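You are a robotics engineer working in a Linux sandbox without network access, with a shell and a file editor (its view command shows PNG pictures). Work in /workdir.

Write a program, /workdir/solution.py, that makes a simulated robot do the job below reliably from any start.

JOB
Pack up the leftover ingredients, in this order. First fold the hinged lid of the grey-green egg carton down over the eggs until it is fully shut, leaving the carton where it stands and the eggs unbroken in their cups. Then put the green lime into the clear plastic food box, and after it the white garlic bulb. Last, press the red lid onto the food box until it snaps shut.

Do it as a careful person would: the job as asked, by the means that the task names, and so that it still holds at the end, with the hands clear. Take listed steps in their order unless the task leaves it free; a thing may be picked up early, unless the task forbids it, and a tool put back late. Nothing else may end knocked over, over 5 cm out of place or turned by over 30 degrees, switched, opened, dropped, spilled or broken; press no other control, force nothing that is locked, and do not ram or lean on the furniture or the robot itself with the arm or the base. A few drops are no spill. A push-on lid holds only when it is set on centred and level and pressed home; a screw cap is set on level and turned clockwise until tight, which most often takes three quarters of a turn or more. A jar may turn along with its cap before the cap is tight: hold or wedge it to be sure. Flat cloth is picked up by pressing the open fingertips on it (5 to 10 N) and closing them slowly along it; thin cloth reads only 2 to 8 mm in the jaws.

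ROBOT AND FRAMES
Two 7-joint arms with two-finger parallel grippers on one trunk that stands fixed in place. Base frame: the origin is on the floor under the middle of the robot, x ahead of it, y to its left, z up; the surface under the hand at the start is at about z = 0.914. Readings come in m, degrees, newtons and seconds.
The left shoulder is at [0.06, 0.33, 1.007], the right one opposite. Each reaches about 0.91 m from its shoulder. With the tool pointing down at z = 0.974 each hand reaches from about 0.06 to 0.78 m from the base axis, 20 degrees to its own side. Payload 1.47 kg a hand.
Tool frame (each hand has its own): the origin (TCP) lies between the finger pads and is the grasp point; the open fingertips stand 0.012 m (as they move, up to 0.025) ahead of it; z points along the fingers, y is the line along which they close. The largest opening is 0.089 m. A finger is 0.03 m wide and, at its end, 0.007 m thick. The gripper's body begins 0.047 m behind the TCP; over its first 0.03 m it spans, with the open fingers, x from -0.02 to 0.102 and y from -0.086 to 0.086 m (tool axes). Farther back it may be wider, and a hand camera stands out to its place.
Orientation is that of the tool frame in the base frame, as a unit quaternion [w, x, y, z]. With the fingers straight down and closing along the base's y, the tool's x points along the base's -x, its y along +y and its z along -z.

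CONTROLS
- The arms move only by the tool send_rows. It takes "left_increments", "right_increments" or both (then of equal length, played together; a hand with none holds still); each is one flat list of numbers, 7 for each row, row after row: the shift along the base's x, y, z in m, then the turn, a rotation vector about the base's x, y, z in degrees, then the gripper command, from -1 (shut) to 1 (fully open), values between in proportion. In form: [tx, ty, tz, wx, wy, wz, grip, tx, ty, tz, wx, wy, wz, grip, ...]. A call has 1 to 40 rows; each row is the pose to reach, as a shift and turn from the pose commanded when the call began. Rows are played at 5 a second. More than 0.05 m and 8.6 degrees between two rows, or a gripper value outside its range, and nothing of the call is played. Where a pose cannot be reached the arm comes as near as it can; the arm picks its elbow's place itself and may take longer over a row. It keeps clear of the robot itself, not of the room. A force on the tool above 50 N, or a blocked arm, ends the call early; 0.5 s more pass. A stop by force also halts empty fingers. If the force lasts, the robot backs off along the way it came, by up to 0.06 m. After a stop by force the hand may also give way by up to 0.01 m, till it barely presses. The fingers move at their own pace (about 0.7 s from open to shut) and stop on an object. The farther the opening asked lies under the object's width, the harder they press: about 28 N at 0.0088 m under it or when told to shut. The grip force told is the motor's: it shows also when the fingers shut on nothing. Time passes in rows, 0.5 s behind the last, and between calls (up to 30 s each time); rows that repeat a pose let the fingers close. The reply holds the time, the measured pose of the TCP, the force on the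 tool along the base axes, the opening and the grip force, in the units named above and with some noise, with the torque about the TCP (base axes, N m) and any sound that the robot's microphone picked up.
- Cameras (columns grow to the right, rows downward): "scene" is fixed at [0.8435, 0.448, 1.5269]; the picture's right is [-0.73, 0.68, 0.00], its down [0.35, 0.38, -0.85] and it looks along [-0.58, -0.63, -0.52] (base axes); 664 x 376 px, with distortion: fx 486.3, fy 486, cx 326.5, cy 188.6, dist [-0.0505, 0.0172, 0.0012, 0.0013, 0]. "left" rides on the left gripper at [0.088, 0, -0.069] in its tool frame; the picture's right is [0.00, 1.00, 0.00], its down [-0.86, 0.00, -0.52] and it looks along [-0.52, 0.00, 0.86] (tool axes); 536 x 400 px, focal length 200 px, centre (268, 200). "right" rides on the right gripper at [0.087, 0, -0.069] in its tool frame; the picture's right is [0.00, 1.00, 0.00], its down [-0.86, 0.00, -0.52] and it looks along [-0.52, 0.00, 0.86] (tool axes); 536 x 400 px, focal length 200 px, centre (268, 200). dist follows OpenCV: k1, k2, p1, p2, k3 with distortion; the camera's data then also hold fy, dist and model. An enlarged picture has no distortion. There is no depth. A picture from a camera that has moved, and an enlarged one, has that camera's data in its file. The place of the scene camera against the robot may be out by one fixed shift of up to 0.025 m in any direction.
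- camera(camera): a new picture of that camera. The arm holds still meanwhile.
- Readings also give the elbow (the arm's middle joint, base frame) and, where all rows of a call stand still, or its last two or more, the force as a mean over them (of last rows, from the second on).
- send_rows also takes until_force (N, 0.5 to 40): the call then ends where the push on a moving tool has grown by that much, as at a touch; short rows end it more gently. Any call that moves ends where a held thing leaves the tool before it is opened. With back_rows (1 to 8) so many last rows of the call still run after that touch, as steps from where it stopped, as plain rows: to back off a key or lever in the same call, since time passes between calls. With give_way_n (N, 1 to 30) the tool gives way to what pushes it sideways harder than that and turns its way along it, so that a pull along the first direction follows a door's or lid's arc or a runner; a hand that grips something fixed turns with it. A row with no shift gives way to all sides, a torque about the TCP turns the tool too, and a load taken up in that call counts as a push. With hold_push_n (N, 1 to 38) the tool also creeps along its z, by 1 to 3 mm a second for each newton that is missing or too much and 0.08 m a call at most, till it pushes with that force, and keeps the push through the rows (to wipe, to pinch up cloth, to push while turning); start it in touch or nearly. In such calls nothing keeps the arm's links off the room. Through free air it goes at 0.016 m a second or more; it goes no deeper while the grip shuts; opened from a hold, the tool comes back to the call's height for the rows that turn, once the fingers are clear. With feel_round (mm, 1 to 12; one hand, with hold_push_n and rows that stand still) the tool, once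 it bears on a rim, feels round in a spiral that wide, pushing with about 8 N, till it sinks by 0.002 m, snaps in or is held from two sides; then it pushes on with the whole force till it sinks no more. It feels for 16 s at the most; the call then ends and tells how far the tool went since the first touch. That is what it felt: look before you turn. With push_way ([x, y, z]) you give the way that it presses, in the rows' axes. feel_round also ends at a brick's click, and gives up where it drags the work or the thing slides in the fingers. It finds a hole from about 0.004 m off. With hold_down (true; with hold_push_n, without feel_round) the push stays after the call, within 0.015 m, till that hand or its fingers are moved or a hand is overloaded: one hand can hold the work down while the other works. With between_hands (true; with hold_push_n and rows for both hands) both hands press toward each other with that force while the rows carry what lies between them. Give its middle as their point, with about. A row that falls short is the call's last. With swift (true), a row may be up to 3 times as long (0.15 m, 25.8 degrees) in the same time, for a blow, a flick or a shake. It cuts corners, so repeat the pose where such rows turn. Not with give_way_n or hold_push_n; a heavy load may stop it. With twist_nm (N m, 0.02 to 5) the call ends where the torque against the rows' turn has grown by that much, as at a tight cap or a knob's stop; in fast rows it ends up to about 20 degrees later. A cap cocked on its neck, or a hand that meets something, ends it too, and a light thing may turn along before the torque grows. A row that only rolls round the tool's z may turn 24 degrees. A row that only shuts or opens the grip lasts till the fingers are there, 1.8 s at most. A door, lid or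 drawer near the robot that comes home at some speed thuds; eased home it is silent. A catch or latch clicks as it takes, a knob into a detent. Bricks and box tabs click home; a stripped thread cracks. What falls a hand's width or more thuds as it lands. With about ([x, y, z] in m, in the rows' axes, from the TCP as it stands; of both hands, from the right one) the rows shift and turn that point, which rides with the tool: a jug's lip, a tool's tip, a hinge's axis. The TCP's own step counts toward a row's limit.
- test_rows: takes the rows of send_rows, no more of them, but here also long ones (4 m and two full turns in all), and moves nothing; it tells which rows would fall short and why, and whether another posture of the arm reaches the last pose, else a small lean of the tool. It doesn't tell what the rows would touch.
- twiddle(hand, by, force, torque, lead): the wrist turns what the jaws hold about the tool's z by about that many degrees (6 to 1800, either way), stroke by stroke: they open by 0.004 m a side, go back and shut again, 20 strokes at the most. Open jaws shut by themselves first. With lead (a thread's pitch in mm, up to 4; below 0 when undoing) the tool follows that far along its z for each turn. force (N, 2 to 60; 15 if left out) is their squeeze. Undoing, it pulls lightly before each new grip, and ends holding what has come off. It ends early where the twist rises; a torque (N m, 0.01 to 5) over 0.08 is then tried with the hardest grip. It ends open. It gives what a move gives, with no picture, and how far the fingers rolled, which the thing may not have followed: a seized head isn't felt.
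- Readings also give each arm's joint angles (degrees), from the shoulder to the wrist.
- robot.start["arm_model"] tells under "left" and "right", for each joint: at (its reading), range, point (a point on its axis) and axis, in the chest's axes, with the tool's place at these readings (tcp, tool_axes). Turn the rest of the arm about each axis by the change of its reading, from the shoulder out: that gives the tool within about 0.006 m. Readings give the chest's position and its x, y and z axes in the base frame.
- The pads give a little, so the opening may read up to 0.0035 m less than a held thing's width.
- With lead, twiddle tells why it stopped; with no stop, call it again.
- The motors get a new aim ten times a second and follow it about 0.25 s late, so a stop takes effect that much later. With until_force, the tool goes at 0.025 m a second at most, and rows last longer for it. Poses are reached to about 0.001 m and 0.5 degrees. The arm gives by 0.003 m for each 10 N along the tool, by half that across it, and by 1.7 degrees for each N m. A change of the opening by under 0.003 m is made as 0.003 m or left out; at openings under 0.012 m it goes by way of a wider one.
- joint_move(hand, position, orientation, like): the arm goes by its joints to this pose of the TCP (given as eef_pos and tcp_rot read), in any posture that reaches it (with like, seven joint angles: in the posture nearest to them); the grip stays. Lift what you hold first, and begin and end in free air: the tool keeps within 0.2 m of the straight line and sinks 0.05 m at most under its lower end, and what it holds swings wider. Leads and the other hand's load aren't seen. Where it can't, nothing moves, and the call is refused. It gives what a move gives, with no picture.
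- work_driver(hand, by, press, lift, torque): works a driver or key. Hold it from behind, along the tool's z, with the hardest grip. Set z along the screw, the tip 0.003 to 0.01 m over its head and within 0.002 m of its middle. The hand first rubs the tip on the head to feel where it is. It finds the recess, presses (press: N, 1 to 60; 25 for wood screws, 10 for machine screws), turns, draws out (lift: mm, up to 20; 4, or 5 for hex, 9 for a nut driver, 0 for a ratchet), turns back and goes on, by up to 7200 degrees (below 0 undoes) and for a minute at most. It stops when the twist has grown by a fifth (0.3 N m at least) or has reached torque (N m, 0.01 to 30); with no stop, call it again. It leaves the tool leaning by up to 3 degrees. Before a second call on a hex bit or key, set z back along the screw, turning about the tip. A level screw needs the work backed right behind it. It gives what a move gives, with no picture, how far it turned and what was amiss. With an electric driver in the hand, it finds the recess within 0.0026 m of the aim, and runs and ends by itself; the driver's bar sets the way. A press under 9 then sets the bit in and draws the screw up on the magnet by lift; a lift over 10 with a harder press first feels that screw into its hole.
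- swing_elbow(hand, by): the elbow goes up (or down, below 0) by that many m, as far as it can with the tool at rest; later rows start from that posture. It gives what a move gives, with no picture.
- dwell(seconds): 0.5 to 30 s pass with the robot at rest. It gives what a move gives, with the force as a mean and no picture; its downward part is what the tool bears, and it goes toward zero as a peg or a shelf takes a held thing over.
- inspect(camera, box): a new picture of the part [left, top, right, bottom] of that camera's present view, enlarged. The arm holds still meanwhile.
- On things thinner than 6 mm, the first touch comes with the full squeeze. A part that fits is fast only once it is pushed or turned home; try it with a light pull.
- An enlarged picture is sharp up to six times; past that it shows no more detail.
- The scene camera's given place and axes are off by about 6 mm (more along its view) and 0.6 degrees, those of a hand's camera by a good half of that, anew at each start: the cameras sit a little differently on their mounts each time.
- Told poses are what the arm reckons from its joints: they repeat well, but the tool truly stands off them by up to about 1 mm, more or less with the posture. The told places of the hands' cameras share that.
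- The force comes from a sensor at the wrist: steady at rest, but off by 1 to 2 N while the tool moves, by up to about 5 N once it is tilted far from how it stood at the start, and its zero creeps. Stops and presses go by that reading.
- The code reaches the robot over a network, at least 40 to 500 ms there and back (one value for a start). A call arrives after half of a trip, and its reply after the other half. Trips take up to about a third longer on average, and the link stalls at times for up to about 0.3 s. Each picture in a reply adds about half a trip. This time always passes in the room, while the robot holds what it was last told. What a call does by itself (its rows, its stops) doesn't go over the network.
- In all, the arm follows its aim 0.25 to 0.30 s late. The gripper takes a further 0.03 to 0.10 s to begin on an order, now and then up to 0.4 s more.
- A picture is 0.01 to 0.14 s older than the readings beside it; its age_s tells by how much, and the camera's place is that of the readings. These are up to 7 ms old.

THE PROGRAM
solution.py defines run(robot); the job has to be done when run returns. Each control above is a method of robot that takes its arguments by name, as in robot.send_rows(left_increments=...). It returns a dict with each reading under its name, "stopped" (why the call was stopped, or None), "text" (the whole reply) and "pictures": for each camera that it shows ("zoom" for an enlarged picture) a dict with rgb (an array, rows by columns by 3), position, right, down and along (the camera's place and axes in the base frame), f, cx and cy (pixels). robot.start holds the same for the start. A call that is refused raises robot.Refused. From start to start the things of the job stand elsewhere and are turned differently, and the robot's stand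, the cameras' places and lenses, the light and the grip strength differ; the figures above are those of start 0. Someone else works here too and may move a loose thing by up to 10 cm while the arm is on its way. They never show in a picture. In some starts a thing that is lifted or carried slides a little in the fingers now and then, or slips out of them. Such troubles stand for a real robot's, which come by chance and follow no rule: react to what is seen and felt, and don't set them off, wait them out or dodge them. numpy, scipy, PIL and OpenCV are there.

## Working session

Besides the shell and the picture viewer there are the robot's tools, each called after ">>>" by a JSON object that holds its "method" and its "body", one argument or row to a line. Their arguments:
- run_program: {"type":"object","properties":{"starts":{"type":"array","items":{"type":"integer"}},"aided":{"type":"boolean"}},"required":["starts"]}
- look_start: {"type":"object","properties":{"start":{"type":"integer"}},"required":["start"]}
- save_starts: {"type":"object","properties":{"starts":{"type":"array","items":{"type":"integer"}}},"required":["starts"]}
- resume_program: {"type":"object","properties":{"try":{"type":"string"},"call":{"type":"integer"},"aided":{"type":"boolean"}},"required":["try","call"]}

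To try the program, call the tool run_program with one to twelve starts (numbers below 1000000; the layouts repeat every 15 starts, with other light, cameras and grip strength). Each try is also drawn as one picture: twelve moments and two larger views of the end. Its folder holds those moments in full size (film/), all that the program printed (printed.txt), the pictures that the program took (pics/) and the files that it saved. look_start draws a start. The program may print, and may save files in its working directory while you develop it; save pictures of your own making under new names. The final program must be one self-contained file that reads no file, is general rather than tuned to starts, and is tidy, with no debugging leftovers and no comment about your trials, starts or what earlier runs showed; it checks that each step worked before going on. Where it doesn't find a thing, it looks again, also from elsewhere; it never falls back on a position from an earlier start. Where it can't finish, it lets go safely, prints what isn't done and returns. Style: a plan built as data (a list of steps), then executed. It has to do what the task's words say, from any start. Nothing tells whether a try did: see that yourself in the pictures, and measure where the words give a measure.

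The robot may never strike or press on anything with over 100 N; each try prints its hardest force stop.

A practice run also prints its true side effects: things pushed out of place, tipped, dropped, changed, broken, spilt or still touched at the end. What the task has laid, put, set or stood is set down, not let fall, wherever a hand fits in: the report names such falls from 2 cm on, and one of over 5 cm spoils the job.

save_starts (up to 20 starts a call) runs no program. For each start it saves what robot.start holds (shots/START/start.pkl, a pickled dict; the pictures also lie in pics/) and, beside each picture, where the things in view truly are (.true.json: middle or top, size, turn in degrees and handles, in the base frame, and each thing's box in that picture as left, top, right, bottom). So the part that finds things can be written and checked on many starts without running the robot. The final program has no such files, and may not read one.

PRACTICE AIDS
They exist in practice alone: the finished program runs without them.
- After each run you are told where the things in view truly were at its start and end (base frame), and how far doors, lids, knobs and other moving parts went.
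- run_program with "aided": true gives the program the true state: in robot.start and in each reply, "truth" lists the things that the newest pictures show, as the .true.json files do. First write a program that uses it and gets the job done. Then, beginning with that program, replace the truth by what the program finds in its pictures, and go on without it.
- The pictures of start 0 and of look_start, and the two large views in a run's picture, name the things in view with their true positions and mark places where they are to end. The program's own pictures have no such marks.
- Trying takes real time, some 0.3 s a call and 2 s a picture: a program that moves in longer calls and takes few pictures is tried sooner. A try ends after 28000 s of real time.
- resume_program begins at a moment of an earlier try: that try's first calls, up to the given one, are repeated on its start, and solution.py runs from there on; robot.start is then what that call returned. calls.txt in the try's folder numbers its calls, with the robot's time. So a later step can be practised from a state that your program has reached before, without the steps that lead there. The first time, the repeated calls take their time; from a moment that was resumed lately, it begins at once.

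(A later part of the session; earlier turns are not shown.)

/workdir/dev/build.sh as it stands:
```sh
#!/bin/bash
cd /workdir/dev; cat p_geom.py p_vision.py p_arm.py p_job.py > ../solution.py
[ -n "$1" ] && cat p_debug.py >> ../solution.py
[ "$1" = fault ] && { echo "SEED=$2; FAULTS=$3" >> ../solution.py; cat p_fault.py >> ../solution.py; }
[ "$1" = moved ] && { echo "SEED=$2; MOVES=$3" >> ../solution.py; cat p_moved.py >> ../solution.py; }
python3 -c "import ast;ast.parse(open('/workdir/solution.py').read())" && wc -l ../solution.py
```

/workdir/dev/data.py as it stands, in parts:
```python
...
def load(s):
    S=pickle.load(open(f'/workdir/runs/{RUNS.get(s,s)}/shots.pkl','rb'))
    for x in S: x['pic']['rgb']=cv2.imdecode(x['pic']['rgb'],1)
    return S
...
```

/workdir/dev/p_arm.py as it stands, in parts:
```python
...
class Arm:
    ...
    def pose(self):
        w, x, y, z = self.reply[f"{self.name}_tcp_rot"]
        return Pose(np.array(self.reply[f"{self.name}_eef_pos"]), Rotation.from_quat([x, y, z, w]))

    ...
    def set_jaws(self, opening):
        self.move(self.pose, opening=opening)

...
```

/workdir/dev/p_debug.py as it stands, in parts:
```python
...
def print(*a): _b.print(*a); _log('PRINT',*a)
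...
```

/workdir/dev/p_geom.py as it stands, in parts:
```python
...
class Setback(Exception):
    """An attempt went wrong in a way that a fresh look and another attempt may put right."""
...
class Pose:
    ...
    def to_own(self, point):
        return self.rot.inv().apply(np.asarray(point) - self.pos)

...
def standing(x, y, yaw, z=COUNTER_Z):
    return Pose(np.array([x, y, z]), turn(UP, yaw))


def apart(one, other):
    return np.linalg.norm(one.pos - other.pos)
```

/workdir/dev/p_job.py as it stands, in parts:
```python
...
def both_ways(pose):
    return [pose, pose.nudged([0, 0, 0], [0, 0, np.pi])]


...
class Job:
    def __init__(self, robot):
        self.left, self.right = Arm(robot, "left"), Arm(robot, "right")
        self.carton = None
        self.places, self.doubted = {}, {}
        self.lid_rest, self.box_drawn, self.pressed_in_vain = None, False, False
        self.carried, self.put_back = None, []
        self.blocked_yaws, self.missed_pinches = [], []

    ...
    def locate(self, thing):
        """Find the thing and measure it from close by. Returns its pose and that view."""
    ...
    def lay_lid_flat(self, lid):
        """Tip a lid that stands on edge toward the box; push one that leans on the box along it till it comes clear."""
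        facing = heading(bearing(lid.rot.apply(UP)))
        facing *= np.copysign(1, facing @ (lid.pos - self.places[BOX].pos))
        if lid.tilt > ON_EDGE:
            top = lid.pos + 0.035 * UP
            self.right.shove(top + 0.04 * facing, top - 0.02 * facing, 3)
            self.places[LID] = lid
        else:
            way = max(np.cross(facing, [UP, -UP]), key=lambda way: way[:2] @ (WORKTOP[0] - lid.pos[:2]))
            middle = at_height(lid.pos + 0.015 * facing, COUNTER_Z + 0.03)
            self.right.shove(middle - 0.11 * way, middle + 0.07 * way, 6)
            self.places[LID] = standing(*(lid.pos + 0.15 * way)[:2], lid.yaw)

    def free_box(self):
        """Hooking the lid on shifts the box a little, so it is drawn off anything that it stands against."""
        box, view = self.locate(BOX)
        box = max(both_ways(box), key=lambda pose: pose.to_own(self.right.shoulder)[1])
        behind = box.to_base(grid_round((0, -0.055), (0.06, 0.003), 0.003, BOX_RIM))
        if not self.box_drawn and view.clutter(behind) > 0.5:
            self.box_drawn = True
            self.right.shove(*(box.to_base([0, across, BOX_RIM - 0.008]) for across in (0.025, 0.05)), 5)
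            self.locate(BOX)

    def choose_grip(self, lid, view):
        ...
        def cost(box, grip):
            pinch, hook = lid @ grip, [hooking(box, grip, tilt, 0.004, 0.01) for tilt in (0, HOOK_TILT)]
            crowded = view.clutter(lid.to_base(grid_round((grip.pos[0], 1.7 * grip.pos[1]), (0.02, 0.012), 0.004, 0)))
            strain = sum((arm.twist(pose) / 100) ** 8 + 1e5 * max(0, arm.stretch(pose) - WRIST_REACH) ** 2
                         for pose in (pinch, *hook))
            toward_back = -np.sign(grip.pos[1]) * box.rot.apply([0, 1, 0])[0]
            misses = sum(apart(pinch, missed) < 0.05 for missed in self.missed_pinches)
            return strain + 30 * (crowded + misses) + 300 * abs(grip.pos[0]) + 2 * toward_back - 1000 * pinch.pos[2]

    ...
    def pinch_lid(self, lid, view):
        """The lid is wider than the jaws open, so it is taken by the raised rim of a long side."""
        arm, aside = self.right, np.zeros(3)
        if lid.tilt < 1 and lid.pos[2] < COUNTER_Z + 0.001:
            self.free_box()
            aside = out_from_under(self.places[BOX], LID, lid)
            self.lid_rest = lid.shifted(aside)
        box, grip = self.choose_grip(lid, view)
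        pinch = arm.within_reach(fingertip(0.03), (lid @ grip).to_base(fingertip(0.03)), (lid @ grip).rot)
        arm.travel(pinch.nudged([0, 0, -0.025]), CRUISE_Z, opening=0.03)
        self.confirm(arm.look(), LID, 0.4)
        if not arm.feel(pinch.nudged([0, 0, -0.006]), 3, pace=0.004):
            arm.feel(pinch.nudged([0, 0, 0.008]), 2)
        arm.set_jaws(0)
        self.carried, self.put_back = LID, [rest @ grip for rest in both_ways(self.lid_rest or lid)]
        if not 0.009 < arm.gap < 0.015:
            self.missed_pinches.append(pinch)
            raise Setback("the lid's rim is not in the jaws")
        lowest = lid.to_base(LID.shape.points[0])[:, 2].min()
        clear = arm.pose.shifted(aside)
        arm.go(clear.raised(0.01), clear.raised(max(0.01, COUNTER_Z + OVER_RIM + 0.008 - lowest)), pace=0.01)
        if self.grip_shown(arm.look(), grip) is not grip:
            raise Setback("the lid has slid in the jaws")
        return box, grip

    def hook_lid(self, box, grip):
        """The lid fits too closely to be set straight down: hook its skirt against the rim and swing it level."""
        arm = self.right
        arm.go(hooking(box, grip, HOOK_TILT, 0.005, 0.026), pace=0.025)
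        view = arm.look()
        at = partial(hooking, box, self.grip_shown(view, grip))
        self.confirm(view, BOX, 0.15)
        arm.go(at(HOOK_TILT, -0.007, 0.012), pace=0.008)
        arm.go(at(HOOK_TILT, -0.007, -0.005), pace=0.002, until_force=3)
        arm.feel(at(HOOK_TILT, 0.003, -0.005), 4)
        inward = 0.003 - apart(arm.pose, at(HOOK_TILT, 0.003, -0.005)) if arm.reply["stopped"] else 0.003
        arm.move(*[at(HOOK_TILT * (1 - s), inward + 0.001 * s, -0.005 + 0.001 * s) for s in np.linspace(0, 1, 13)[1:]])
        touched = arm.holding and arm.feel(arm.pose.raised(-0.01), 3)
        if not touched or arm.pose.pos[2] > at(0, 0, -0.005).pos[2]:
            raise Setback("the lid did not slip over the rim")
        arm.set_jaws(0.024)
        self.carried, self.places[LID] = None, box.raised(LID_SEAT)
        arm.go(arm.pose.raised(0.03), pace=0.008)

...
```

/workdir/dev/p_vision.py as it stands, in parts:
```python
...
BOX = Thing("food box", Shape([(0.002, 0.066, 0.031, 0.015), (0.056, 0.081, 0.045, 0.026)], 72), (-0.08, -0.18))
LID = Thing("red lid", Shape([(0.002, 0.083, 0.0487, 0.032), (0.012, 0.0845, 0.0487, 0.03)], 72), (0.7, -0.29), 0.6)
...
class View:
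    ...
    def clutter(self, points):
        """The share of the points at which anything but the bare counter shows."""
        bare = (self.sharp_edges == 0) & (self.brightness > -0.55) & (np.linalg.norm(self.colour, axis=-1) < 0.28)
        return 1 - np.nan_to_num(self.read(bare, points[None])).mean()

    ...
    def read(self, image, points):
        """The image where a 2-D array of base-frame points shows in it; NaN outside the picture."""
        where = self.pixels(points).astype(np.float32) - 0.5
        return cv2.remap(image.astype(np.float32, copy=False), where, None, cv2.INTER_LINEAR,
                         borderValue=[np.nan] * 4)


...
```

```bash
cd /workdir; awk '/DROP lid/{f=1} f{print}' runs/029_start127/log.txt | grep -v ' ! \|truth lime\|truth garlic\|truth egg' | cut -c1-160 | head -75; echo; awk '/DROP lid/{f=1} f{print}' runs/029_start128/log.txt | grep -v ' ! \|truth lime\|truth garlic\|truth egg' | cut -c1-160 | head -16
```

```text
 75   144 DROP lid 2 0.99 (0.6077 -0.1135 1.0373 y19.9 t20.1)
 76   146 PRINT press the red lid onto the food box: the right hand did not get through: the held thing left the tool
 79   150       truth lid [0.609, -0.039, 0.952] -165.0 40
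 79   150 recognise red lid -> 0.66 (0.6107 -0.0434 0.9456 y15.1 t38.6)
 82   155 recognise red lid -> 0.99 (0.6110 -0.0423 0.9446 y14.9 t39.3)
 84   163 feel left 0.0126 at (0.7064 -0.0022 0.9797 y105.8 t17.8) -> True
 87   177 feel left 0.0004 at (0.5394 -0.0455 0.9683 y105.0 t0.1) -> False
 88   179 PRINT press the red lid onto the food box: the lid did not lie flat
 91   182       truth food box [0.616, -0.123, 0.944] 20.0 0
 91   182       truth lid [0.556, -0.04, 0.922] -164.0 0
 91   182 recognise red lid -> 1.00 (0.5564 -0.0396 0.9140 y15.6 t0.0)
 94   184 recognise red lid -> 1.00 (0.5570 -0.0395 0.9140 y15.5 t0.0)
 97   187 recognise food box -> 0.76 (0.6167 -0.1226 0.9140 y19.7 t0.0)
 99   194 feel left 0.0002 at (0.6252 -0.1463 0.9914 y19.5 t0.2) -> False
100   197 feel left 0.0001 at (0.6335 -0.1698 0.9912 y19.5 t0.3) -> False
103   202       truth food box [0.62, -0.143, 0.944] 24.0 0
103   202 recognise food box -> 0.72 (0.6209 -0.1425 0.9140 y24.3 t0.0)
103   202 choose_grip  -> [(0.6209 -0.1425 0.9140 y24.3 t0.0) (0.0000 0.0423 0.0381 y-0.0 t0.0)]
106   207 still_there red lid 0.85 (0.5571 -0.0392 0.9140 y15.7 t0.0) was (0.5570 -0.0395 0.9140 y15.5 t0.0)
107   209 feel left 0.0004 at (0.5453 0.0011 0.9579 y15.9 t0.4) -> False
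108   212 feel left 0.0079 at (0.5455 0.0013 0.9520 y15.7 t0.3) -> True
109   213 set_jaws 0.000 gap 0.0118 at (0.5455 0.0013 0.9524 y15.7 t0.3) -> None
111   215       truth lid [0.556, -0.04, 1.007] -164.0 0
111   215 grip_shown 0.78 d [ 0.3494 -0.163  -0.6007] rot [-0.4  0.5 -0.5] -> (0.0000 0.0423 0.0381 y-0.0 t0.0)
113   217       truth lid [0.62, -0.143, 1.025] -156.0 20
113   217 grip_shown 0.75 d [ 0.6457 -0.3677 -1.1708] rot [-0.1  0.6 -0.3] -> (0.0000 0.0423 0.0381 y-0.0 t0.0)
113   217 still_there food box 0.34 (0.6219 -0.1417 0.9140 y23.5 t0.0) was (0.6209 -0.1425 0.9140 y24.3 t0.0)
116   224 feel left 0.0011 at (0.5986 -0.0947 1.0069 y24.2 t20.0) -> False
118   229 feel left 0.0080 at (0.6061 -0.1075 1.0093 y24.2 t0.3) -> True
118   229 PRINT press the red lid onto the food box: the lid did not slip over the rim
120   236 feel left 0.0009 at (0.5462 0.0007 0.9666 y15.6 t0.3) -> False
121   239 feel left 0.0068 at (0.5460 0.0016 0.9539 y15.6 t0.2) -> True
122   240 set_jaws 0.026 gap 0.0259 at (0.5459 0.0016 0.9539 y15.6 t0.2) -> None
125   246       truth food box [0.621, -0.152, 0.944] 26.0 0
125   246       truth lid [0.556, -0.04, 0.922] -165.0 0
125   246 recognise red lid -> 0.98 (0.5568 -0.0392 0.9140 y15.0 t0.0)
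128   249 recognise red lid -> 1.00 (0.5572 -0.0397 0.9140 y15.0 t0.0)
131   256 recognise food box -> 0.82 (0.6216 -0.1502 0.9140 y26.3 t0.0)
131   256 choose_grip  -> [(0.6216 -0.1502 0.9140 y26.3 t0.0) (0.0000 0.0423 0.0381 y-0.0 t0.0)]
133   259 still_there red lid 0.85 (0.5575 -0.0397 0.9140 y15.1 t0.0) was (0.5572 -0.0397 0.9140 y15.0 t0.0)
134   261 feel left 0.0004 at (0.5466 0.0011 0.9580 y14.8 t0.1) -> False
135   264 feel left 0.0079 at (0.5469 0.0015 0.9520 y14.7 t0.1) -> True
136   265 set_jaws 0.000 gap 0.0118 at (0.5470 0.0014 0.9525 y14.7 t0.1) -> None
138   268       truth lid [0.556, -0.041, 1.007] -165.0 0
138   268 grip_shown 0.79 d [-0.2968 -0.2129 -0.2954] rot [-0.4  0.8 -0.4] -> (0.0000 0.0423 0.0381 y-0.0 t0.0)
140   270       truth lid [0.621, -0.151, 1.025] -153.0 20
140   270 grip_shown 0.77 d [-0.0313 -0.5146 -0.398 ] rot [ 0.1  0.6 -0.3] -> (0.0000 0.0423 0.0381 y-0.0 t0.0)
140   270 still_there food box 0.27 (0.6266 -0.1481 0.9140 y26.1 t0.0) was (0.6216 -0.1502 0.9140 y26.3 t0.0)
143   276 feel left 0.0010 at (0.5984 -0.1031 1.0076 y26.2 t20.0) -> False
145   281 feel left 0.0084 at (0.6049 -0.1160 1.0096 y26.3 t0.3) -> True
145   281 PRINT press the red lid onto the food box: the lid did not slip over the rim
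147   287 feel left 0.0010 at (0.5469 0.0012 0.9664 y14.7 t0.3) -> False
148   290 feel left 0.0095 at (0.5466 0.0009 0.9566 y15.2 t0.2) -> True
149   292 set_jaws 0.026 gap 0.0259 at (0.5466 0.0009 0.9566 y15.2 t0.2) -> None
152   298       truth food box [0.621, -0.158, 0.944] 27.0 0
152   298       truth lid [0.556, -0.041, 0.922] -165.0 0
152   298 recognise red lid -> 0.98 (0.5565 -0.0402 0.9140 y14.9 t0.0)
155   300 recognise red lid -> 1.00 (0.5568 -0.0404 0.9140 y14.8 t0.0)
158   307 recognise food box -> 0.81 (0.6220 -0.1570 0.9140 y27.2 t0.0)
158   307 choose_grip  -> [(0.6220 -0.1570 0.9140 y27.2 t0.0) (0.0000 0.0423 0.0381 y-0.0 t0.0)]
160   311 still_there red lid 0.85 (0.5571 -0.0403 0.9140 y14.8 t0.0) was (0.5568 -0.0404 0.9140 y14.8 t0.0)
161   313 feel left 0.0009 at (0.5464 0.0000 0.9575 y14.9 t0.1) -> False
162   315 feel left 0.0078 at (0.5458 0.0014 0.9519 y14.9 t0.1) -> True
163   316 set_jaws 0.000 gap 0.0118 at (0.5458 0.0014 0.9522 y14.9 t0.1) -> None
165   319       truth lid [0.556, -0.041, 1.007] -165.0 0
165   319 grip_shown 0.79 d [ 0.1651  0.0355 -0.6671] rot [-0.1  0.6 -0.4] -> (0.0000 0.0423 0.0381 y-0.0 t0.0)
167   321       truth lid [0.621, -0.159, 1.025] -153.0 20
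167   321 grip_shown 0.76 d [ 0.7172 -0.6032 -0.6414] rot [ 0.   0.6 -0.4] -> (0.0000 0.0423 0.0381 y-0.0 t0.0)
167   321 still_there food box 0.25 (0.6249 -0.1559 0.9140 y26.4 t0.0) was (0.6220 -0.1570 0.9140 y27.2 t0.0)
170   328 feel left 0.0020 at (0.5970 -0.1094 1.0071 y27.4 t20.1) -> False
172   333 feel left 0.0086 at (0.6055 -0.1238 1.0095 y26.9 t0.6) -> True
172   333 PRINT press the red lid onto the food box: the lid did not slip over the rim
174   339 feel left 0.0005 at (0.5461 0.0001 0.9674 y14.9 t0.3) -> False
175   343 feel left 0.0064 at (0.5465 0.0005 0.9535 y14.9 t0.2) -> True
176   344 set_jaws 0.026 gap 0.0259 at (0.5465 0.0005 0.9535 y14.9 t0.2) -> None

 90   151 DROP lid 2 0.99 (0.5162 0.0407 1.0383 y80.9 t19.8)
 91   152 PRINT press the red lid onto the food box: the right hand did not get through: the held thing left the tool
 94   156       truth lid [0.645, 0.018, 0.926] -89.0 175
 94   156 recognise red lid -> 0.27 (0.6376 0.0194 0.9873 y101.2 t54.6)
 97   160 recognise red lid -> 0.89 (0.6466 0.0169 0.9235 y91.2 t7.7)
 99   164 recognise red lid -> 0.91 (0.6465 0.0173 0.9249 y91.3 t12.5)
 99   164 choose_grip  -> [(0.5217 0.0358 0.9140 y-99.5 t0.0) (0.0200 -0.0423 0.0381 y180.0 t0.0)]
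101   168 still_there red lid 0.75 (0.6457 0.0169 0.9247 y91.6 t12.5) was (0.6465 0.0173 0.9249 y91.3 t12.5)
102   170 feel left 0.0014 at (0.6780 0.0379 0.9782 y-88.6 t13.5) -> False
103   172 feel left 0.0115 at (0.6780 0.0378 0.9746 y-88.6 t13.5) -> True
104   173 set_jaws 0.000 gap 0.0000 at (0.6784 0.0377 0.9751 y-89.1 t13.2) -> None
104   173 PRINT press the red lid onto the food box: the lid's rim is not in the jaws
108   180 recognise red lid -> 0.90 (0.6467 0.0173 0.9245 y90.8 t11.6)
111   182 recognise red lid -> 0.91 (0.6465 0.0174 0.9249 y91.3 t12.6)
111   182 choose_grip  -> [(0.5217 0.0358 0.9140 y80.5 t0.0) (0.0000 0.0423 0.0381 y-0.0 t0.0)]
113   187       truth food box [0.518, 0.037, 0.944] 80.0 0
```

```bash
cd /workdir; awk '/DROP lid/{f=1} f{print}' runs/029_start120/log.txt | grep  'DROP\|PRINT\|set_jaws\|truth lid\|truth food\|choose\|grip_shown\|recognise red' | cut -c1-170 | head -70; grep "truth food" runs/029_start1{23,30}/log.txt; grep -h "box_drawn\|PRINT" runs/029_start124/log.txt
```

```text
 75   138 DROP lid 2 0.99 (0.5318 -0.0465 1.0371 y-67.9 t20.3)
 76   140 PRINT press the red lid onto the food box: the right hand did not get through: the held thing left the tool
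 79   145       truth lid [0.63, 0.026, 0.955] 137.0 154
 79   145 recognise red lid -> 0.37 (0.6253 0.0319 0.9337 y146.8 t48.7)
 82   150 recognise red lid -> 0.76 (0.6347 0.0269 0.9418 y137.3 t19.5)
 84   153 recognise red lid -> 0.81 (0.6324 0.0269 0.9467 y136.3 t24.3)
 84   153 choose_grip  -> [(0.5386 -0.0539 0.9140 y-67.9 t0.0) (-0.0350 -0.0423 0.0381 y180.0 t0.0)]
 89   164 set_jaws 0.000 gap 0.0029 at (0.6679 0.0352 1.0004 y-43.2 t24.3) -> None
 89   164 PRINT press the red lid onto the food box: the lid's rim is not in the jaws
 92   169       truth food box [0.526, -0.071, 0.944] -61.0 0
 92   169       truth lid [0.651, -0.05, 1.012] -133.0 168
 92   169 recognise red lid -> 0.53 (0.6697 -0.0518 0.9867 y62.0 t32.2)
 95   173       truth lid [0.582, -0.071, 1.076] 151.0 164
 95   173 recognise red lid -> 0.44 (0.5900 -0.0988 1.0027 y59.0 t27.4)
 97   175       truth lid [0.513, -0.108, 1.103] 149.0 171
 97   175 recognise red lid -> 0.39 (0.4840 -0.0764 0.9626 y144.3 t32.6)
 99   180       truth lid [0.723, -0.058, 1.074] -66.0 165
 99   180 recognise red lid -> 0.40 (0.7567 -0.0298 1.0049 y16.1 t10.8)
101   183       truth lid [0.485, -0.153, 1.067] -68.0 171
101   183 recognise red lid -> 0.48 (0.5172 -0.1501 1.0498 y133.0 t23.8)
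103   186       truth lid [0.506, -0.227, 1.15] -137.0 171
103   186 recognise red lid -> 0.42 (0.4832 -0.2357 1.0768 y40.2 t23.6)
105   190       truth lid [0.407, -0.22, 1.177] 130.0 170
105   190 recognise red lid -> 0.41 (0.3826 -0.1676 1.0157 y127.8 t40.2)
107   196       truth lid [0.52, -0.103, 1.233] -64.0 169
107   196 recognise red lid -> 0.39 (0.5370 -0.1494 1.0529 y112.4 t39.5)
109   198       truth lid [0.548, -0.357, 1.232] -94.0 170
109   198 recognise red lid -> 0.47 (0.7251 -0.4605 1.0639 y45.3 t22.3)
111   204       truth lid [0.628, -0.448, 1.138] 133.0 154
111   204 recognise red lid -> 0.60 (0.6316 -0.4644 1.1134 y147.7 t38.0)
113   206       truth lid [0.501, -0.417, 1.232] 146.0 158
113   206 recognise red lid -> 0.38 (0.4900 -0.3864 0.9822 y65.5 t56.1)
115   208       truth lid [0.447, -0.225, 1.228] 106.0 167
115   208 recognise red lid -> 0.34 (0.3593 -0.1178 1.1360 y134.9 t10.8)
117   216       truth lid [0.428, 0.09, 1.232] -22.0 168
117   216 recognise red lid -> 0.40 (0.4832 0.0768 1.0759 y153.5 t28.9)
119   220       truth lid [0.493, -0.005, 1.166] -116.0 160
119   220 recognise red lid -> 0.45 (0.4741 -0.0229 1.0805 y60.8 t29.9)
121   224       truth lid [0.398, -0.035, 1.174] 151.0 163
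121   224 recognise red lid -> 0.37 (0.3968 -0.0598 1.1358 y51.5 t29.0)
123   228       truth lid [0.491, -0.564, 1.226] -120.0 164
123   228 recognise red lid -> 0.41 (0.4444 -0.6197 1.0261 y56.9 t40.0)
125   235       truth lid [0.472, -0.592, 1.152] 56.0 163
125   235 recognise red lid -> 0.44 (0.4482 -0.5752 1.0665 y164.4 t75.4)
127   239       truth lid [0.362, -0.699, 1.144] 164.0 164
127   239 recognise red lid -> 0.35 (0.3520 -0.7182 1.0507 y66.7 t26.0)
127   239 PRINT press the red lid onto the food box: the red lid is not in sight
128   243 PRINT press the red lid onto the food box: the right hand did not get through: stopped in row 11 (right hand): the held thing left the tool; the commanded pose 
130   245 recognise red lid -> 0.00 None
132   247       truth lid [0.547, -0.453, 0.922] -165.0 180
132   247 recognise red lid -> 0.00 None
134   250 recognise red lid -> 0.60 (0.5525 -0.4967 0.8753 y16.2 t5.1)
136   257 recognise red lid -> 0.74 (0.5468 -0.4535 0.9212 y16.3 t6.1)
139   260 recognise red lid -> 0.91 (0.5468 -0.4517 0.9192 y15.3 t6.8)
139   260 choose_grip  -> [(0.5386 -0.0539 0.9140 y-67.9 t0.0) (0.0000 -0.0423 0.0381 y-0.0 t0.0)]
144   271 set_jaws 0.000 gap 0.0024 at (0.5562 -0.4887 0.9541 y15.1 t6.9) -> None
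144   271 PRINT press the red lid onto the food box: the lid's rim is not in the jaws
147   277       truth lid [0.595, -0.449, 1.024] 105.0 170
147   277 recognise red lid -> 0.50 (0.6335 -0.4730 0.9919 y14.9 t20.8)
150   280       truth lid [0.673, -0.434, 1.101] 105.0 170
150   280 recognise red lid -> 0.47 (0.6663 -0.4424 0.9867 y105.5 t41.8)
152   282       truth lid [0.735, -0.344, 1.133] 105.0 160
152   282 recognise red lid -> 0.46 (0.7457 -0.3570 1.0304 y100.6 t37.0)
154   288       truth lid [0.622, -0.063, 1.063] -68.0 178
154   288 recognise red lid -> 0.49 (0.5873 -0.0385 1.0205 y25.6 t27.5)
155   290 PRINT press the red lid onto the food box: the right hand did not get through: stopped in row 3 (right hand): the held thing left the tool; the commanded pose i
159   293       truth food box [0.525, -0.071, 0.944] -61.0 0
159   293       truth lid [0.625, -0.049, 0.949] -86.0 32
159   293 recognise red lid -> 0.95 (0.6295 -0.0463 0.9431 y94.8 t29.6)
161   298 recognise red lid -> 0.87 (0.6289 -0.0460 0.9410 y95.4 t28.3)
runs/029_start123/log.txt: 16    36       truth food box [0.629, -0.1, 0.944] -177.0 0
runs/029_start123/log.txt: 42    91       truth food box [0.626, -0.1, 0.944] -177.0 0
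runs/029_start123/log.txt: 60   125       truth food box [0.629, -0.1, 0.944] -177.0 0
runs/029_start123/log.txt: 91   192       truth food box [0.608, -0.086, 0.944] -179.0 0
runs/029_start123/log.txt:124   265       truth food box [0.607, -0.081, 0.944] -179.0 0
runs/029_start130/log.txt: 16    33       truth food box [0.6, -0.102, 0.944] 168.0 0
runs/029_start130/log.txt: 42    85       truth food box [0.595, -0.101, 0.944] 168.0 0
runs/029_start130/log.txt: 51    98       truth food box [0.593, -0.101, 0.944] 168.0 0
runs/029_start130/log.txt: 67   125       truth food box [0.596, -0.101, 0.944] 168.0 0
runs/029_start130/log.txt: 97   186       truth food box [0.581, -0.084, 0.944] 168.0 0
runs/029_start130/log.txt:137   263       truth food box [0.582, -0.08, 0.944] 168.0 0
runs/029_start130/log.txt:148   286       truth food box [0.58, -0.08, 0.944] 168.0 0
 71   139 PRINT press the red lid onto the food box: the lid has slid in the jaws
115   219 PRINT All done.
```

```bash
cd /workdir; for s in 123 130; do awk '/DROP lid/{f=1} f{print}' runs/029_start$s/log.txt | grep  'DROP\|PRINT\|feel\|truth lid\|truth food\|recognise red' | cut -c1-140 | head -22; echo; done; grep -h "set_jaws 0.000 gap 0.00" runs/02[3-9]*/log.txt | awk '{print $6}' | sort | uniq -c
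```

```text
 75   153 DROP lid 2 0.99 (0.6491 -0.2041 1.0382 y3.8 t20.1)
 76   154 PRINT press the red lid onto the food box: the right hand did not get through: the held thing left the tool
 79   159       truth lid [0.638, -0.156, 0.957] -176.0 52
 79   159 recognise red lid -> 0.82 (0.6380 -0.1498 0.9523 y4.0 t49.9)
 82   164 recognise red lid -> 0.98 (0.6385 -0.1503 0.9515 y3.7 t50.8)
 84   172 feel left 0.0090 at (0.7433 -0.1610 0.9765 y93.3 t14.3) -> True
 87   187 feel left 0.0007 at (0.5692 -0.1694 0.9689 y93.0 t0.1) -> False
 88   189 PRINT press the red lid onto the food box: the lid did not lie flat
 91   192       truth food box [0.608, -0.086, 0.944] -179.0 0
 91   192       truth lid [0.487, -0.142, 0.952] 152.0 40
 91   192 recognise red lid -> 0.89 (0.4900 -0.1371 0.9448 y152.0 t37.7)
 94   198 recognise red lid -> 0.99 (0.4898 -0.1376 0.9447 y152.2 t39.3)
 96   206 feel left 0.0007 at (0.3860 -0.0984 0.9690 y62.0 t0.3) -> False
 98   219 feel left 0.0005 at (0.5444 -0.1845 0.9681 y61.8 t0.2) -> False
 99   222 PRINT press the red lid onto the food box: the lid did not lie flat
102   224       truth lid [0.607, -0.194, 0.922] 159.0 0
102   224 recognise red lid -> 0.98 (0.6077 -0.1932 0.9140 y158.7 t0.0)
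108   235 feel left 0.0002 at (0.5922 -0.2328 0.9581 y-21.1 t0.2) -> False
109   238 feel left 0.0067 at (0.5926 -0.2329 0.9508 y-21.1 t0.2) -> True
112   242       truth lid [0.607, -0.213, 1.007] 158.0 0
114   245       truth lid [0.608, -0.086, 1.026] -179.0 20
117   252 feel left 0.0005 at (0.6098 -0.1376 1.0074 y1.3 t20.3) -> False

 81   149 DROP lid 2 0.99 (0.5738 -0.1976 1.0376 y-11.5 t19.8)
 82   150 PRINT press the red lid onto the food box: the right hand did not get through: the held thing left the tool
 85   155       truth lid [0.592, -0.156, 0.958] 168.0 54
 85   155 recognise red lid -> 0.79 (0.5932 -0.1513 0.9540 y168.7 t52.7)
 88   159 recognise red lid -> 0.99 (0.5923 -0.1513 0.9533 y168.4 t53.2)
 90   166 feel left 0.0102 at (0.6952 -0.1892 0.9784 y78.1 t4.0) -> True
 93   181 feel left 0.0006 at (0.5202 -0.1517 0.9684 y78.0 t0.5) -> False
 94   183 PRINT press the red lid onto the food box: the lid did not lie flat
 97   186       truth food box [0.581, -0.084, 0.944] 168.0 0
 97   186       truth lid [0.437, -0.11, 0.962] 165.0 68
 97   186 recognise red lid -> 0.37 (0.4391 -0.0865 0.9531 y167.0 t64.9)
100   190 recognise red lid -> 0.44 (0.3957 -0.1321 0.9250 y149.0 t28.6)
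102   194 recognise red lid -> 0.41 (0.4278 -0.1012 0.9448 y165.4 t62.2)
104   197 recognise red lid -> 0.79 (0.4368 -0.1036 0.9580 y165.1 t65.8)
106   204 feel left 0.0006 at (0.3269 -0.0895 0.9677 y74.8 t0.2) -> False
108   218 feel left 0.0012 at (0.4999 -0.1356 0.9690 y75.3 t0.0) -> False
109   220 PRINT press the red lid onto the food box: the lid did not lie flat
112   222       truth lid [0.453, -0.125, 0.922] 134.0 0
112   222 recognise red lid -> 0.76 (0.4518 -0.1261 0.9140 y133.7 t0.0)
115   225 recognise red lid -> 0.99 (0.4520 -0.1256 0.9140 y133.9 t0.0)
121   235 feel left 0.0005 at (0.4216 -0.1547 0.9577 y-46.0 t0.2) -> False
122   238 feel left 0.0079 at (0.4218 -0.1543 0.9520 y-46.0 t0.2) -> True

     30 0.0000
      1 0.0024
      1 0.0029
```

```bash
cd /workdir/dev; python3 - <<'E'
s=open('p_job.py').read()
def rep(a,b):
    global s
    assert s.count(a)==1,(s.count(a),a); s=s.replace(a,b)
rep('''        self.carried, self.put_back = LID, [rest @ grip for rest in both_ways(self.lid_rest or lid)]
        if not 0.009 < arm.gap < 0.015:
            self.missed_pinches.append(pinch)
            raise Setback("the lid's rim is not in the jaws")
''','''        if not 0.009 < arm.gap < 0.015:
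            self.misses.append(pinch)
            arm.set_jaws(0.03)
            raise Setback("the lid's rim is not in the jaws")
        self.carried, self.put_back = LID, [rest @ grip for rest in both_ways(self.lid_rest or lid)]
''')
rep("self.blocked_yaws, self.missed_pinches = [], []","self.blocked_yaws, self.misses = [], []")
rep("misses = sum(apart(pinch, missed) < 0.05 for missed in self.missed_pinches)","misses = sum(apart(pose, miss) < 0.05 for pose in (pinch, hook[0]) for miss in self.misses)")
rep('''            raise Setback("the lid did not slip over the rim")''','''            self.misses.append(arm.pose)
            raise Setback("the lid did not slip over the rim")''')
rep('''        """Hooking the lid on shifts the box a little, so it is drawn off anything that it stands against."""
        box, view = self.locate(BOX)
        box = max(both_ways(box), key=lambda pose: pose.to_own(self.right.shoulder)[1])
''','''        """Hooking the lid on shifts the box a little, so it is drawn forward if it backs onto something."""
        box, view = self.locate(BOX)
        box = standing(*box.pos[:2], box.yaw % 180)
''')
rep("if not self.box_drawn and view.clutter(behind) > 0.5:","if 45 < box.yaw < 135 and view.clutter(behind) > 0.5 and not self.box_drawn:")
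rep("top - 0.02 * facing, 3)","top - 0.01 * facing, 3)")
open('p_job.py','w').write(s)
E
grep -h "truly\|food box" ../runs/024_start20*/log.txt | head -0; python3 - <<'E'
import json,glob
for s in range(100,115):
    f=glob.glob(f'/workdir/shots/{s}/pics/*scene.true.json')
    if not f: continue
    t=json.load(open(f[0])); t=t if isinstance(t,list) else t.get('things',t)
    d={x['name']:x for x in t}
    print(s%15,{k:(d[k]['centre'][:2],d[k]['yaw']) for k in ('food box','egg box','garlic bulb') if k in d})
E
```

```text
10 {'food box': ([0.6, -0.102], 168.0), 'egg box': ([0.48, 0.23], -90.0), 'garlic bulb': ([0.658, -0.304], -35.0)}
11 {'food box': ([0.548, -0.133], 156.0), 'egg box': ([0.43, 0.23], -90.0), 'garlic bulb': ([0.546, -0.277], -11.0)}
12 {'food box': ([0.594, -0.068], -19.0), 'egg box': ([0.53, 0.18], -90.0), 'garlic bulb': ([0.683, -0.39], 25.0)}
13 {'food box': ([0.527, -0.141], -115.0), 'garlic bulb': ([0.63, -0.455], 118.0)}
14 {'food box': ([0.621, -0.287], -69.0), 'egg box': ([0.48, 0.13], -90.0), 'garlic bulb': ([0.551, -0.469], -121.0)}
0 {'food box': ([0.541, -0.059], -68.0), 'egg box': ([0.43, 0.13], -90.0), 'garlic bulb': ([0.594, -0.337], 65.0)}
1 {'food box': ([0.701, -0.092], 94.0), 'egg box': ([0.53, 0.18], -90.0), 'garlic bulb': ([0.583, -0.057], -141.0)}
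2 {'food box': ([0.61, -0.132], 8.0), 'egg box': ([0.48, 0.18], -90.0), 'garlic bulb': ([0.48, -0.306], -16.0)}
3 {'food box': ([0.629, -0.1], -177.0), 'garlic bulb': ([0.667, -0.485], -143.0)}
4 {'food box': ([0.532, 0.002], 178.0), 'egg box': ([0.43, 0.18], -90.0), 'garlic bulb': ([0.505, -0.377], 62.0)}
5 {'food box': ([0.61, -0.065], -84.0), 'egg box': ([0.48, 0.18], -90.0), 'garlic bulb': ([0.398, -0.222], 97.0)}
6 {'food box': ([0.61, -0.205], -133.0), 'egg box': ([0.53, 0.13], -90.0), 'garlic bulb': ([0.714, -0.377], 63.0)}
7 {'food box': ([0.62, -0.135], 29.0), 'egg box': ([0.48, 0.23], -90.0), 'garlic bulb': ([0.551, -0.341], -153.0)}
8 {'food box': ([0.523, 0.036], 82.0), 'egg box': ([0.48, 0.23], -90.0), 'garlic bulb': ([0.51, -0.151], -15.0)}
9 {'food box': ([0.388, -0.051], 1.0), 'egg box': ([0.43, 0.13], -90.0), 'garlic bulb': ([0.497, -0.146], -84.0)}
```

```bash
cd /workdir/dev; ./build.sh dbg
```

```text
1064 ../solution.py
```

>>> {"method": "run_program", "body": {
  "starts": [133,134,135,136,137,138,139,140,141,142,143,144],
  "aided": true
}}

```text
start 133: the program ran to its end; ended at 195 s after 96 calls; force stops 0; side effects: none; picture: runs/030_start133/film.png
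truly, at the start (base frame, m): egg box lid middle [0.543, 0.13, 1.007], turned to 75.0 degrees (shut 0.0, open 150.0); lime middle [0.608, -0.281, 0.937], turned 97.0 degrees; food box middle [0.527, -0.141, 0.944], turned -114.0 degrees; garlic bulb middle [0.63, -0.455, 0.94], turned 118.0 degrees; lid middle [0.37, -0.293, 0.922], turned -90.0 degrees; egg middle [0.455, 0.181, 0.947], turned 180.0 degrees; egg middle [0.505, 0.181, 0.947], turned 180.0 degrees
truly, at the end (base frame, m): egg box lid middle [0.48, 0.13, 0.973], turned to -0.0 degrees (shut 0.0, open 150.0); food box middle [0.52, -0.137, 0.944], turned -115.0 degrees; lid middle [0.52, -0.137, 0.973], turned -115.0 degrees; egg box middle [0.48, 0.13, 0.931], turned -90.0 degrees
truly, parts that move: egg box lid turns from 0 (shut) to 150 (open) degrees: 75 at the start, -0 to 75 on the way, -0 at the end
All done.

start 134: the program ran to its end; ended at 192 s after 105 calls; force stops 0; side effects: none; picture: runs/030_start134/film.png
truly, at the start (base frame, m): egg box lid middle [0.543, 0.13, 1.007], turned to 75.0 degrees (shut 0.0, open 150.0); lime middle [0.457, -0.408, 0.937], turned -89.0 degrees; food box middle [0.621, -0.287, 0.944], turned -69.0 degrees; garlic bulb middle [0.551, -0.469, 0.94], turned -121.0 degrees; lid middle [0.37, -0.315, 0.922], turned -90.0 degrees; egg middle [0.455, 0.18, 0.947], turned 180.0 degrees; egg middle [0.505, 0.18, 0.947], turned 180.0 degrees; egg middle [0.455, 0.13, 0.947], turned 180.0 degrees; egg middle [0.505, 0.13, 0.947], turned 180.0 degrees; egg box middle [0.48, 0.13, 0.931], turned -90.0 degrees
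truly, at the end (base frame, m): egg box lid middle [0.48, 0.13, 0.973], turned to -0.0 degrees (shut 0.0, open 150.0); lid middle [0.626, -0.285, 0.973], turned 111.0 degrees; burner cap middle [0.87, -0.248, 0.929], turned -90.0 degrees; egg box middle [0.48, 0.13, 0.931], turned -90.0 degrees; wok side grate middle [1.007, -0.247, 0.927], turned -90.0 degrees
truly, parts that move: egg box lid turns from 0 (shut) to 150 (open) degrees: 75 at the start, -0 to 75 on the way, -0 at the end
All done.

start 135: the program ran to its end; ended at 186 s after 95 calls; force stops 0; side effects: none; picture: runs/030_start135/film.png
truly, at the start (base frame, m): egg box lid middle [0.493, 0.13, 1.007], turned to 75.0 degrees (shut 0.0, open 150.0); lime middle [0.513, -0.328, 0.937], turned 107.0 degrees; food box middle [0.541, -0.059, 0.944], turned -68.0 degrees; garlic bulb middle [0.594, -0.337, 0.94], turned 65.0 degrees; egg middle [0.405, 0.13, 0.947], turned 180.0 degrees; lid middle [0.32, -0.09, 0.922], turned -90.0 degrees; egg middle [0.405, 0.18, 0.947], turned 180.0 degrees; egg middle [0.455, 0.13, 0.947], turned 180.0 degrees; egg box middle [0.43, 0.13, 0.931], turned -90.0 degrees; egg middle [0.455, 0.18, 0.947], turned 180.0 degrees
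truly, at the end (base frame, m): egg box lid middle [0.43, 0.13, 0.973], turned to -0.0 degrees (shut 0.0, open 150.0); food box middle [0.545, -0.06, 0.944], turned -68.0 degrees; lid middle [0.545, -0.06, 0.973], turned 112.0 degrees; egg box middle [0.43, 0.13, 0.931], turned -90.0 degrees; burner cap middle [0.82, -0.248, 0.929], turned -90.0 degrees; oval serving platter middle [0.882, 0.064, 0.996], turned -97.0 degrees; big wooden board middle [0.908, 0.049, 0.96], turned -90.0 degrees
truly, parts that move: egg box lid turns from 0 (shut) to 150 (open) degrees: 75 at the start, -0 to 75 on the way, -0 at the end
All done.

start 136: the program ran to its end; ended at 219 s after 117 calls; force stops 0; side effects: none; picture: runs/030_start136/film.png
truly, at the start (base frame, m): egg box lid middle [0.593, 0.18, 1.007], turned to 75.0 degrees (shut 0.0, open 150.0); lime middle [0.588, -0.416, 0.937], turned -10.0 degrees; food box middle [0.701, -0.092, 0.944], turned 94.0 degrees; garlic bulb middle [0.583, -0.057, 0.94], turned -141.0 degrees; lid middle [0.462, -0.1, 0.922], turned -90.0 degrees
truly, at the end (base frame, m): egg box lid middle [0.53, 0.18, 0.973], turned to -0.0 degrees (shut 0.0, open 150.0); food box middle [0.683, -0.092, 0.944], turned 94.0 degrees; lid middle [0.683, -0.092, 0.973], turned 94.0 degrees; egg box middle [0.53, 0.18, 0.931], turned -90.0 degrees; oval serving platter middle [0.982, 0.114, 0.996], turned -97.0 degrees; big wooden board middle [1.008, 0.099, 0.96], turned -90.0 degrees
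truly, parts that move: egg box lid turns from 0 (shut) to 150 (open) degrees: 75 at the start, -0 to 75 on the way, -0 at the end
press the red lid onto the food box: the right hand did not get through: stopped in row 7 (right hand): the held thing left the tool; the commanded pose is now the measured one
All done.

start 137: the program ran to its end; ended at 169 s after 94 calls; force stops 0; side effects: none; picture: runs/030_start137/film.png
truly, at the start (base frame, m): egg box lid middle [0.543, 0.18, 1.007], turned to 75.0 degrees (shut 0.0, open 150.0); lime middle [0.476, -0.021, 0.937], turned -4.0 degrees; food box middle [0.61, -0.132, 0.944], turned 8.0 degrees; garlic bulb middle [0.48, -0.306, 0.94], turned -16.0 degrees; egg middle [0.455, 0.18, 0.947], turned 180.0 degrees; lid middle [0.37, -0.068, 0.922], turned -90.0 degrees; egg middle [0.455, 0.231, 0.947], turned 180.0 degrees; egg middle [0.505, 0.18, 0.947], turned 180.0 degrees; egg box middle [0.48, 0.18, 0.931], turned -90.0 degrees; egg middle [0.505, 0.231, 0.947], turned 180.0 degrees
truly, at the end (base frame, m): egg box lid middle [0.48, 0.18, 0.973], turned to -0.0 degrees (shut 0.0, open 150.0); lime middle [0.658, -0.122, 0.941], turned 105.0 degrees; food box middle [0.613, -0.126, 0.944], turned 8.0 degrees; lid middle [0.613, -0.126, 0.973], turned -172.0 degrees; burner cap middle [0.87, -0.198, 0.929], turned -90.0 degrees; egg box middle [0.48, 0.18, 0.931], turned -90.0 degrees; wok side grate middle [1.008, -0.197, 0.927], turned -90.0 degrees; oval serving platter middle [0.932, 0.114, 0.996], turned -97.0 degrees; scallion strip middle [1.044, -0.225, 0.999]; big wooden board middle [0.957, 0.099, 0.96], turned -90.0 degrees; cabbage shred middle [1.04,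 -0.26, 0.992]
truly, parts that move: egg box lid turns from 0 (shut) to 150 (open) degrees: 75 at the start, -0 to 75 on the way, -0 at the end
All done.

start 138: the program ran to its end; ended at 175 s after 93 calls; force stops 0; side effects: none; picture: runs/030_start138/film.png
truly, at the start (base frame, m): egg box lid middle [0.593, 0.13, 1.007], turned to 75.0 degrees (shut 0.0, open 150.0); lime middle [0.635, -0.381, 0.937], turned -85.0 degrees; food box middle [0.629, -0.1, 0.944], turned -177.0 degrees; garlic bulb middle [0.667, -0.485, 0.94], turned -143.0 degrees; egg middle [0.505, 0.13, 0.947], turned 180.0 degrees; egg middle [0.505, 0.18, 0.947], turned 180.0 degrees; egg middle [0.555, 0.13, 0.947], turned 180.0 degrees; egg box middle [0.53, 0.13, 0.931], turned -90.0 degrees; egg middle [0.555, 0.18, 0.947], turned 180.0 degrees; lid middle [0.42, -0.092, 0.922], turned -90.0 degrees
truly, at the end (base frame, m): egg box lid middle [0.53, 0.13, 0.973], turned to -0.0 degrees (shut 0.0, open 150.0); food box middle [0.631, -0.097, 0.944], turned -177.0 degrees; lid middle [0.631, -0.097, 0.973], turned -177.0 degrees; egg box middle [0.53, 0.13, 0.931], turned -90.0 degrees; burner cap middle [0.92, -0.248, 0.929], turned -90.0 degrees; oval serving platter middle [0.982, 0.064, 0.996], turned -97.0 degrees; big wooden board middle [1.008, 0.049, 0.96], turned -90.0 degrees
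truly, parts that move: egg box lid turns from 0 (shut) to 150 (open) degrees: 75 at the start, -0 to 75 on the way, -0 at the end
All done.

start 139: the program ran to its end; ended at 197 s after 102 calls; force stops 0; side effects: none; picture: runs/030_start139/film.png
truly, at the start (base frame, m): egg box lid middle [0.493, 0.18, 1.007], turned to 75.0 degrees (shut 0.0, open 150.0); lime middle [0.559, -0.238, 0.937], turned 152.0 degrees; food box middle [0.532, 0.002, 0.944], turned 178.0 degrees; garlic bulb middle [0.505, -0.377, 0.94], turned 62.0 degrees; lid middle [0.357, -0.1, 0.922], turned -90.0 degrees; egg middle [0.405, 0.18, 0.947], turned 180.0 degrees; egg middle [0.405, 0.23, 0.947], turned 180.0 degrees; egg middle [0.455, 0.18, 0.947], turned 180.0 degrees; egg box middle [0.43, 0.18, 0.931], turned -90.0 degrees; egg middle [0.455, 0.23, 0.947], turned 180.0 degrees
truly, at the end (base frame, m): egg box lid middle [0.43, 0.18, 0.973], turned to -0.0 degrees (shut 0.0, open 150.0); food box middle [0.532, 0.006, 0.944], turned 178.0 degrees; lid middle [0.532, 0.006, 0.973], turned 178.0 degrees; egg box middle [0.43, 0.18, 0.931], turned -90.0 degrees; burner cap middle [0.82, -0.198, 0.929], turned -90.0 degrees; big wooden board middle [0.908, 0.099, 0.96], turned -90.0 degrees
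truly, parts that move: egg box lid turns from 0 (shut) to 150 (open) degrees: 75 at the start, -0 to 75 on the way, -0 at the end
All done.

start 140: the program ran to its end; ended at 169 s after 94 calls; force stops 0; side effects: none; picture: runs/030_start140/film.png
truly, at the start (base frame, m): egg box lid middle [0.543, 0.18, 1.007], turned to 75.0 degrees (shut 0.0, open 150.0); lime middle [0.579, -0.311, 0.937], turned -87.0 degrees; food box middle [0.61, -0.065, 0.944], turned -84.0 degrees; garlic bulb middle [0.398, -0.222, 0.94], turned 97.0 degrees; egg middle [0.455, 0.18, 0.947], turned 180.0 degrees; lid middle [0.37, -0.064, 0.922], turned -90.0 degrees; egg middle [0.455, 0.23, 0.947], turned 180.0 degrees; egg middle [0.505, 0.18, 0.947], turned 180.0 degrees; egg box middle [0.48, 0.18, 0.931], turned -90.0 degrees; egg middle [0.505, 0.23, 0.947], turned 180.0 degrees
truly, at the end (base frame, m): egg box lid middle [0.48, 0.18, 0.973], turned to -0.0 degrees (shut 0.0, open 150.0); lime middle [0.611, -0.019, 0.941], turned -163.0 degrees; food box middle [0.614, -0.062, 0.944], turned -84.0 degrees; lid middle [0.614, -0.062, 0.973], turned -84.0 degrees; egg box middle [0.48, 0.18, 0.931], turned -90.0 degrees; burner cap middle [0.87, -0.198, 0.929], turned -90.0 degrees; big wooden board middle [0.958, 0.099, 0.96], turned -90.0 degrees
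truly, parts that move: egg box lid turns from 0 (shut) to 150 (open) degrees: 75 at the start, -0 to 75 on the way, -0 at the end
All done.

start 141: the program ran to its end; ended at 175 s after 95 calls; force stops 0; side effects: none; picture: runs/030_start141/film.png
truly, at the start (base frame, m): egg box lid middle [0.593, 0.13, 1.007], turned to 75.0 degrees (shut 0.0, open 150.0); lime middle [0.538, -0.449, 0.937], turned -105.0 degrees; food box middle [0.61, -0.205, 0.944], turned -133.0 degrees; garlic bulb middle [0.714, -0.377, 0.94], turned 63.0 degrees; lid middle [0.42, -0.185, 0.922], turned -90.0 degrees; egg middle [0.505, 0.181, 0.947], turned 180.0 degrees
truly, at the end (base frame, m): egg box lid middle [0.53, 0.13, 0.973], turned to -0.0 degrees (shut 0.0, open 150.0); lime middle [0.646, -0.173, 0.942], turned 149.0 degrees; food box middle [0.614, -0.21, 0.944], turned -133.0 degrees; lid middle [0.614, -0.21, 0.973], turned 47.0 degrees; egg box middle [0.53, 0.13, 0.931], turned -90.0 degrees; burner cap middle [0.92, -0.248, 0.929], turned -90.0 degrees
truly, parts that move: egg box lid turns from 0 (shut) to 150 (open) degrees: 75 at the start, -0 to 75 on the way, -0 at the end
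All done.

start 142: the program ran to its end; ended at 210 s after 95 calls; force stops 0; side effects: none; picture: runs/030_start142/film.png
truly, at the start (base frame, m): egg box lid middle [0.543, 0.23, 1.007], turned to 75.0 degrees (shut 0.0, open 150.0); lime middle [0.404, -0.388, 0.937], turned -118.0 degrees; food box middle [0.62, -0.135, 0.944], turned 29.0 degrees; garlic bulb middle [0.551, -0.341, 0.94], turned -153.0 degrees; lid middle [0.37, -0.196, 0.922], turned -90.0 degrees; egg middle [0.455, 0.28, 0.947], turned 180.0 degrees; egg middle [0.505, 0.28, 0.947], turned 180.0 degrees; egg middle [0.455, 0.23, 0.947], turned 180.0 degrees; egg middle [0.505, 0.23, 0.947], turned 180.0 degrees; egg box middle [0.48, 0.23, 0.931], turned -90.0 degrees
truly, at the end (base frame, m): egg box lid middle [0.48, 0.23, 0.973], turned to -0.0 degrees (shut 0.0, open 150.0); food box middle [0.613, -0.131, 0.944], turned 29.0 degrees; lid middle [0.613, -0.131, 0.973], turned -151.0 degrees; burner cap middle [0.87, -0.148, 0.929], turned -90.0 degrees; egg box middle [0.48, 0.23, 0.931], turned -90.0 degrees; oval serving platter middle [0.932, 0.164, 0.996], turned -97.0 degrees; wok side grate middle [1.007, -0.147, 0.927], turned -90.0 degrees
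truly, parts that move: egg box lid turns from 0 (shut) to 150 (open) degrees: 75 at the start, -0 to 75 on the way, -0 at the end
All done.

start 143: the program ran to its end; ended at 209 s after 101 calls; force stops 0; side effects: none; picture: runs/030_start143/film.png
truly, at the start (base frame, m): egg box lid middle [0.543, 0.23, 1.007], turned to 75.0 degrees (shut 0.0, open 150.0); lime middle [0.665, -0.019, 0.937], turned 66.0 degrees; food box middle [0.523, 0.036, 0.944], turned 82.0 degrees; garlic bulb middle [0.51, -0.151, 0.94], turned -15.0 degrees; lid middle [0.37, 0.0, 0.922], turned -90.0 degrees; egg middle [0.455, 0.23, 0.947], turned 180.0 degrees; egg middle [0.455, 0.281, 0.947], turned 180.0 degrees; egg middle [0.505, 0.23, 0.947], turned 180.0 degrees; egg box middle [0.48, 0.23, 0.931], turned -90.0 degrees; egg middle [0.505, 0.281, 0.947], turned 180.0 degrees
truly, at the end (base frame, m): egg box lid middle [0.48, 0.23, 0.973], turned to -0.0 degrees (shut 0.0, open 150.0); food box middle [0.531, 0.039, 0.944], turned 81.0 degrees; lid middle [0.531, 0.039, 0.973], turned -99.0 degrees; egg box middle [0.48, 0.23, 0.931], turned -90.0 degrees; burner cap middle [0.87, -0.148, 0.929], turned -90.0 degrees
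truly, parts that move: egg box lid turns from 0 (shut) to 150 (open) degrees: 75 at the start, -0 to 75 on the way, -0 at the end
All done.

start 144: the program ran to its end; ended at 203 s after 94 calls; force stops 0; side effects: none; picture: runs/030_start144/film.png
truly, at the start (base frame, m): egg box lid middle [0.493, 0.13, 1.007], turned to 75.0 degrees (shut 0.0, open 150.0); lime middle [0.489, -0.462, 0.937], turned -105.0 degrees; food box middle [0.388, -0.051, 0.944], turned 1.0 degrees; garlic bulb middle [0.497, -0.146, 0.94], turned -84.0 degrees; egg middle [0.405, 0.13, 0.947], turned 180.0 degrees; egg middle [0.405, 0.18, 0.947], turned 180.0 degrees; egg middle [0.455, 0.13, 0.947], turned 180.0 degrees; egg middle [0.455, 0.18, 0.947], turned 180.0 degrees; egg box middle [0.43, 0.13, 0.931], turned -90.0 degrees; lid middle [0.239, -0.15, 0.922], turned -90.0 degrees
truly, at the end (base frame, m): egg box lid middle [0.43, 0.13, 0.973], turned to -0.0 degrees (shut 0.0, open 150.0); food box middle [0.382, -0.046, 0.944], turned 1.0 degrees; lid middle [0.382, -0.046, 0.973], turned -179.0 degrees; egg box middle [0.43, 0.13, 0.931], turned -90.0 degrees
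truly, parts that move: egg box lid turns from 0 (shut) to 150 (open) degrees: 75 at the start, -0 to 75 on the way, -0 at the end
All done.
```

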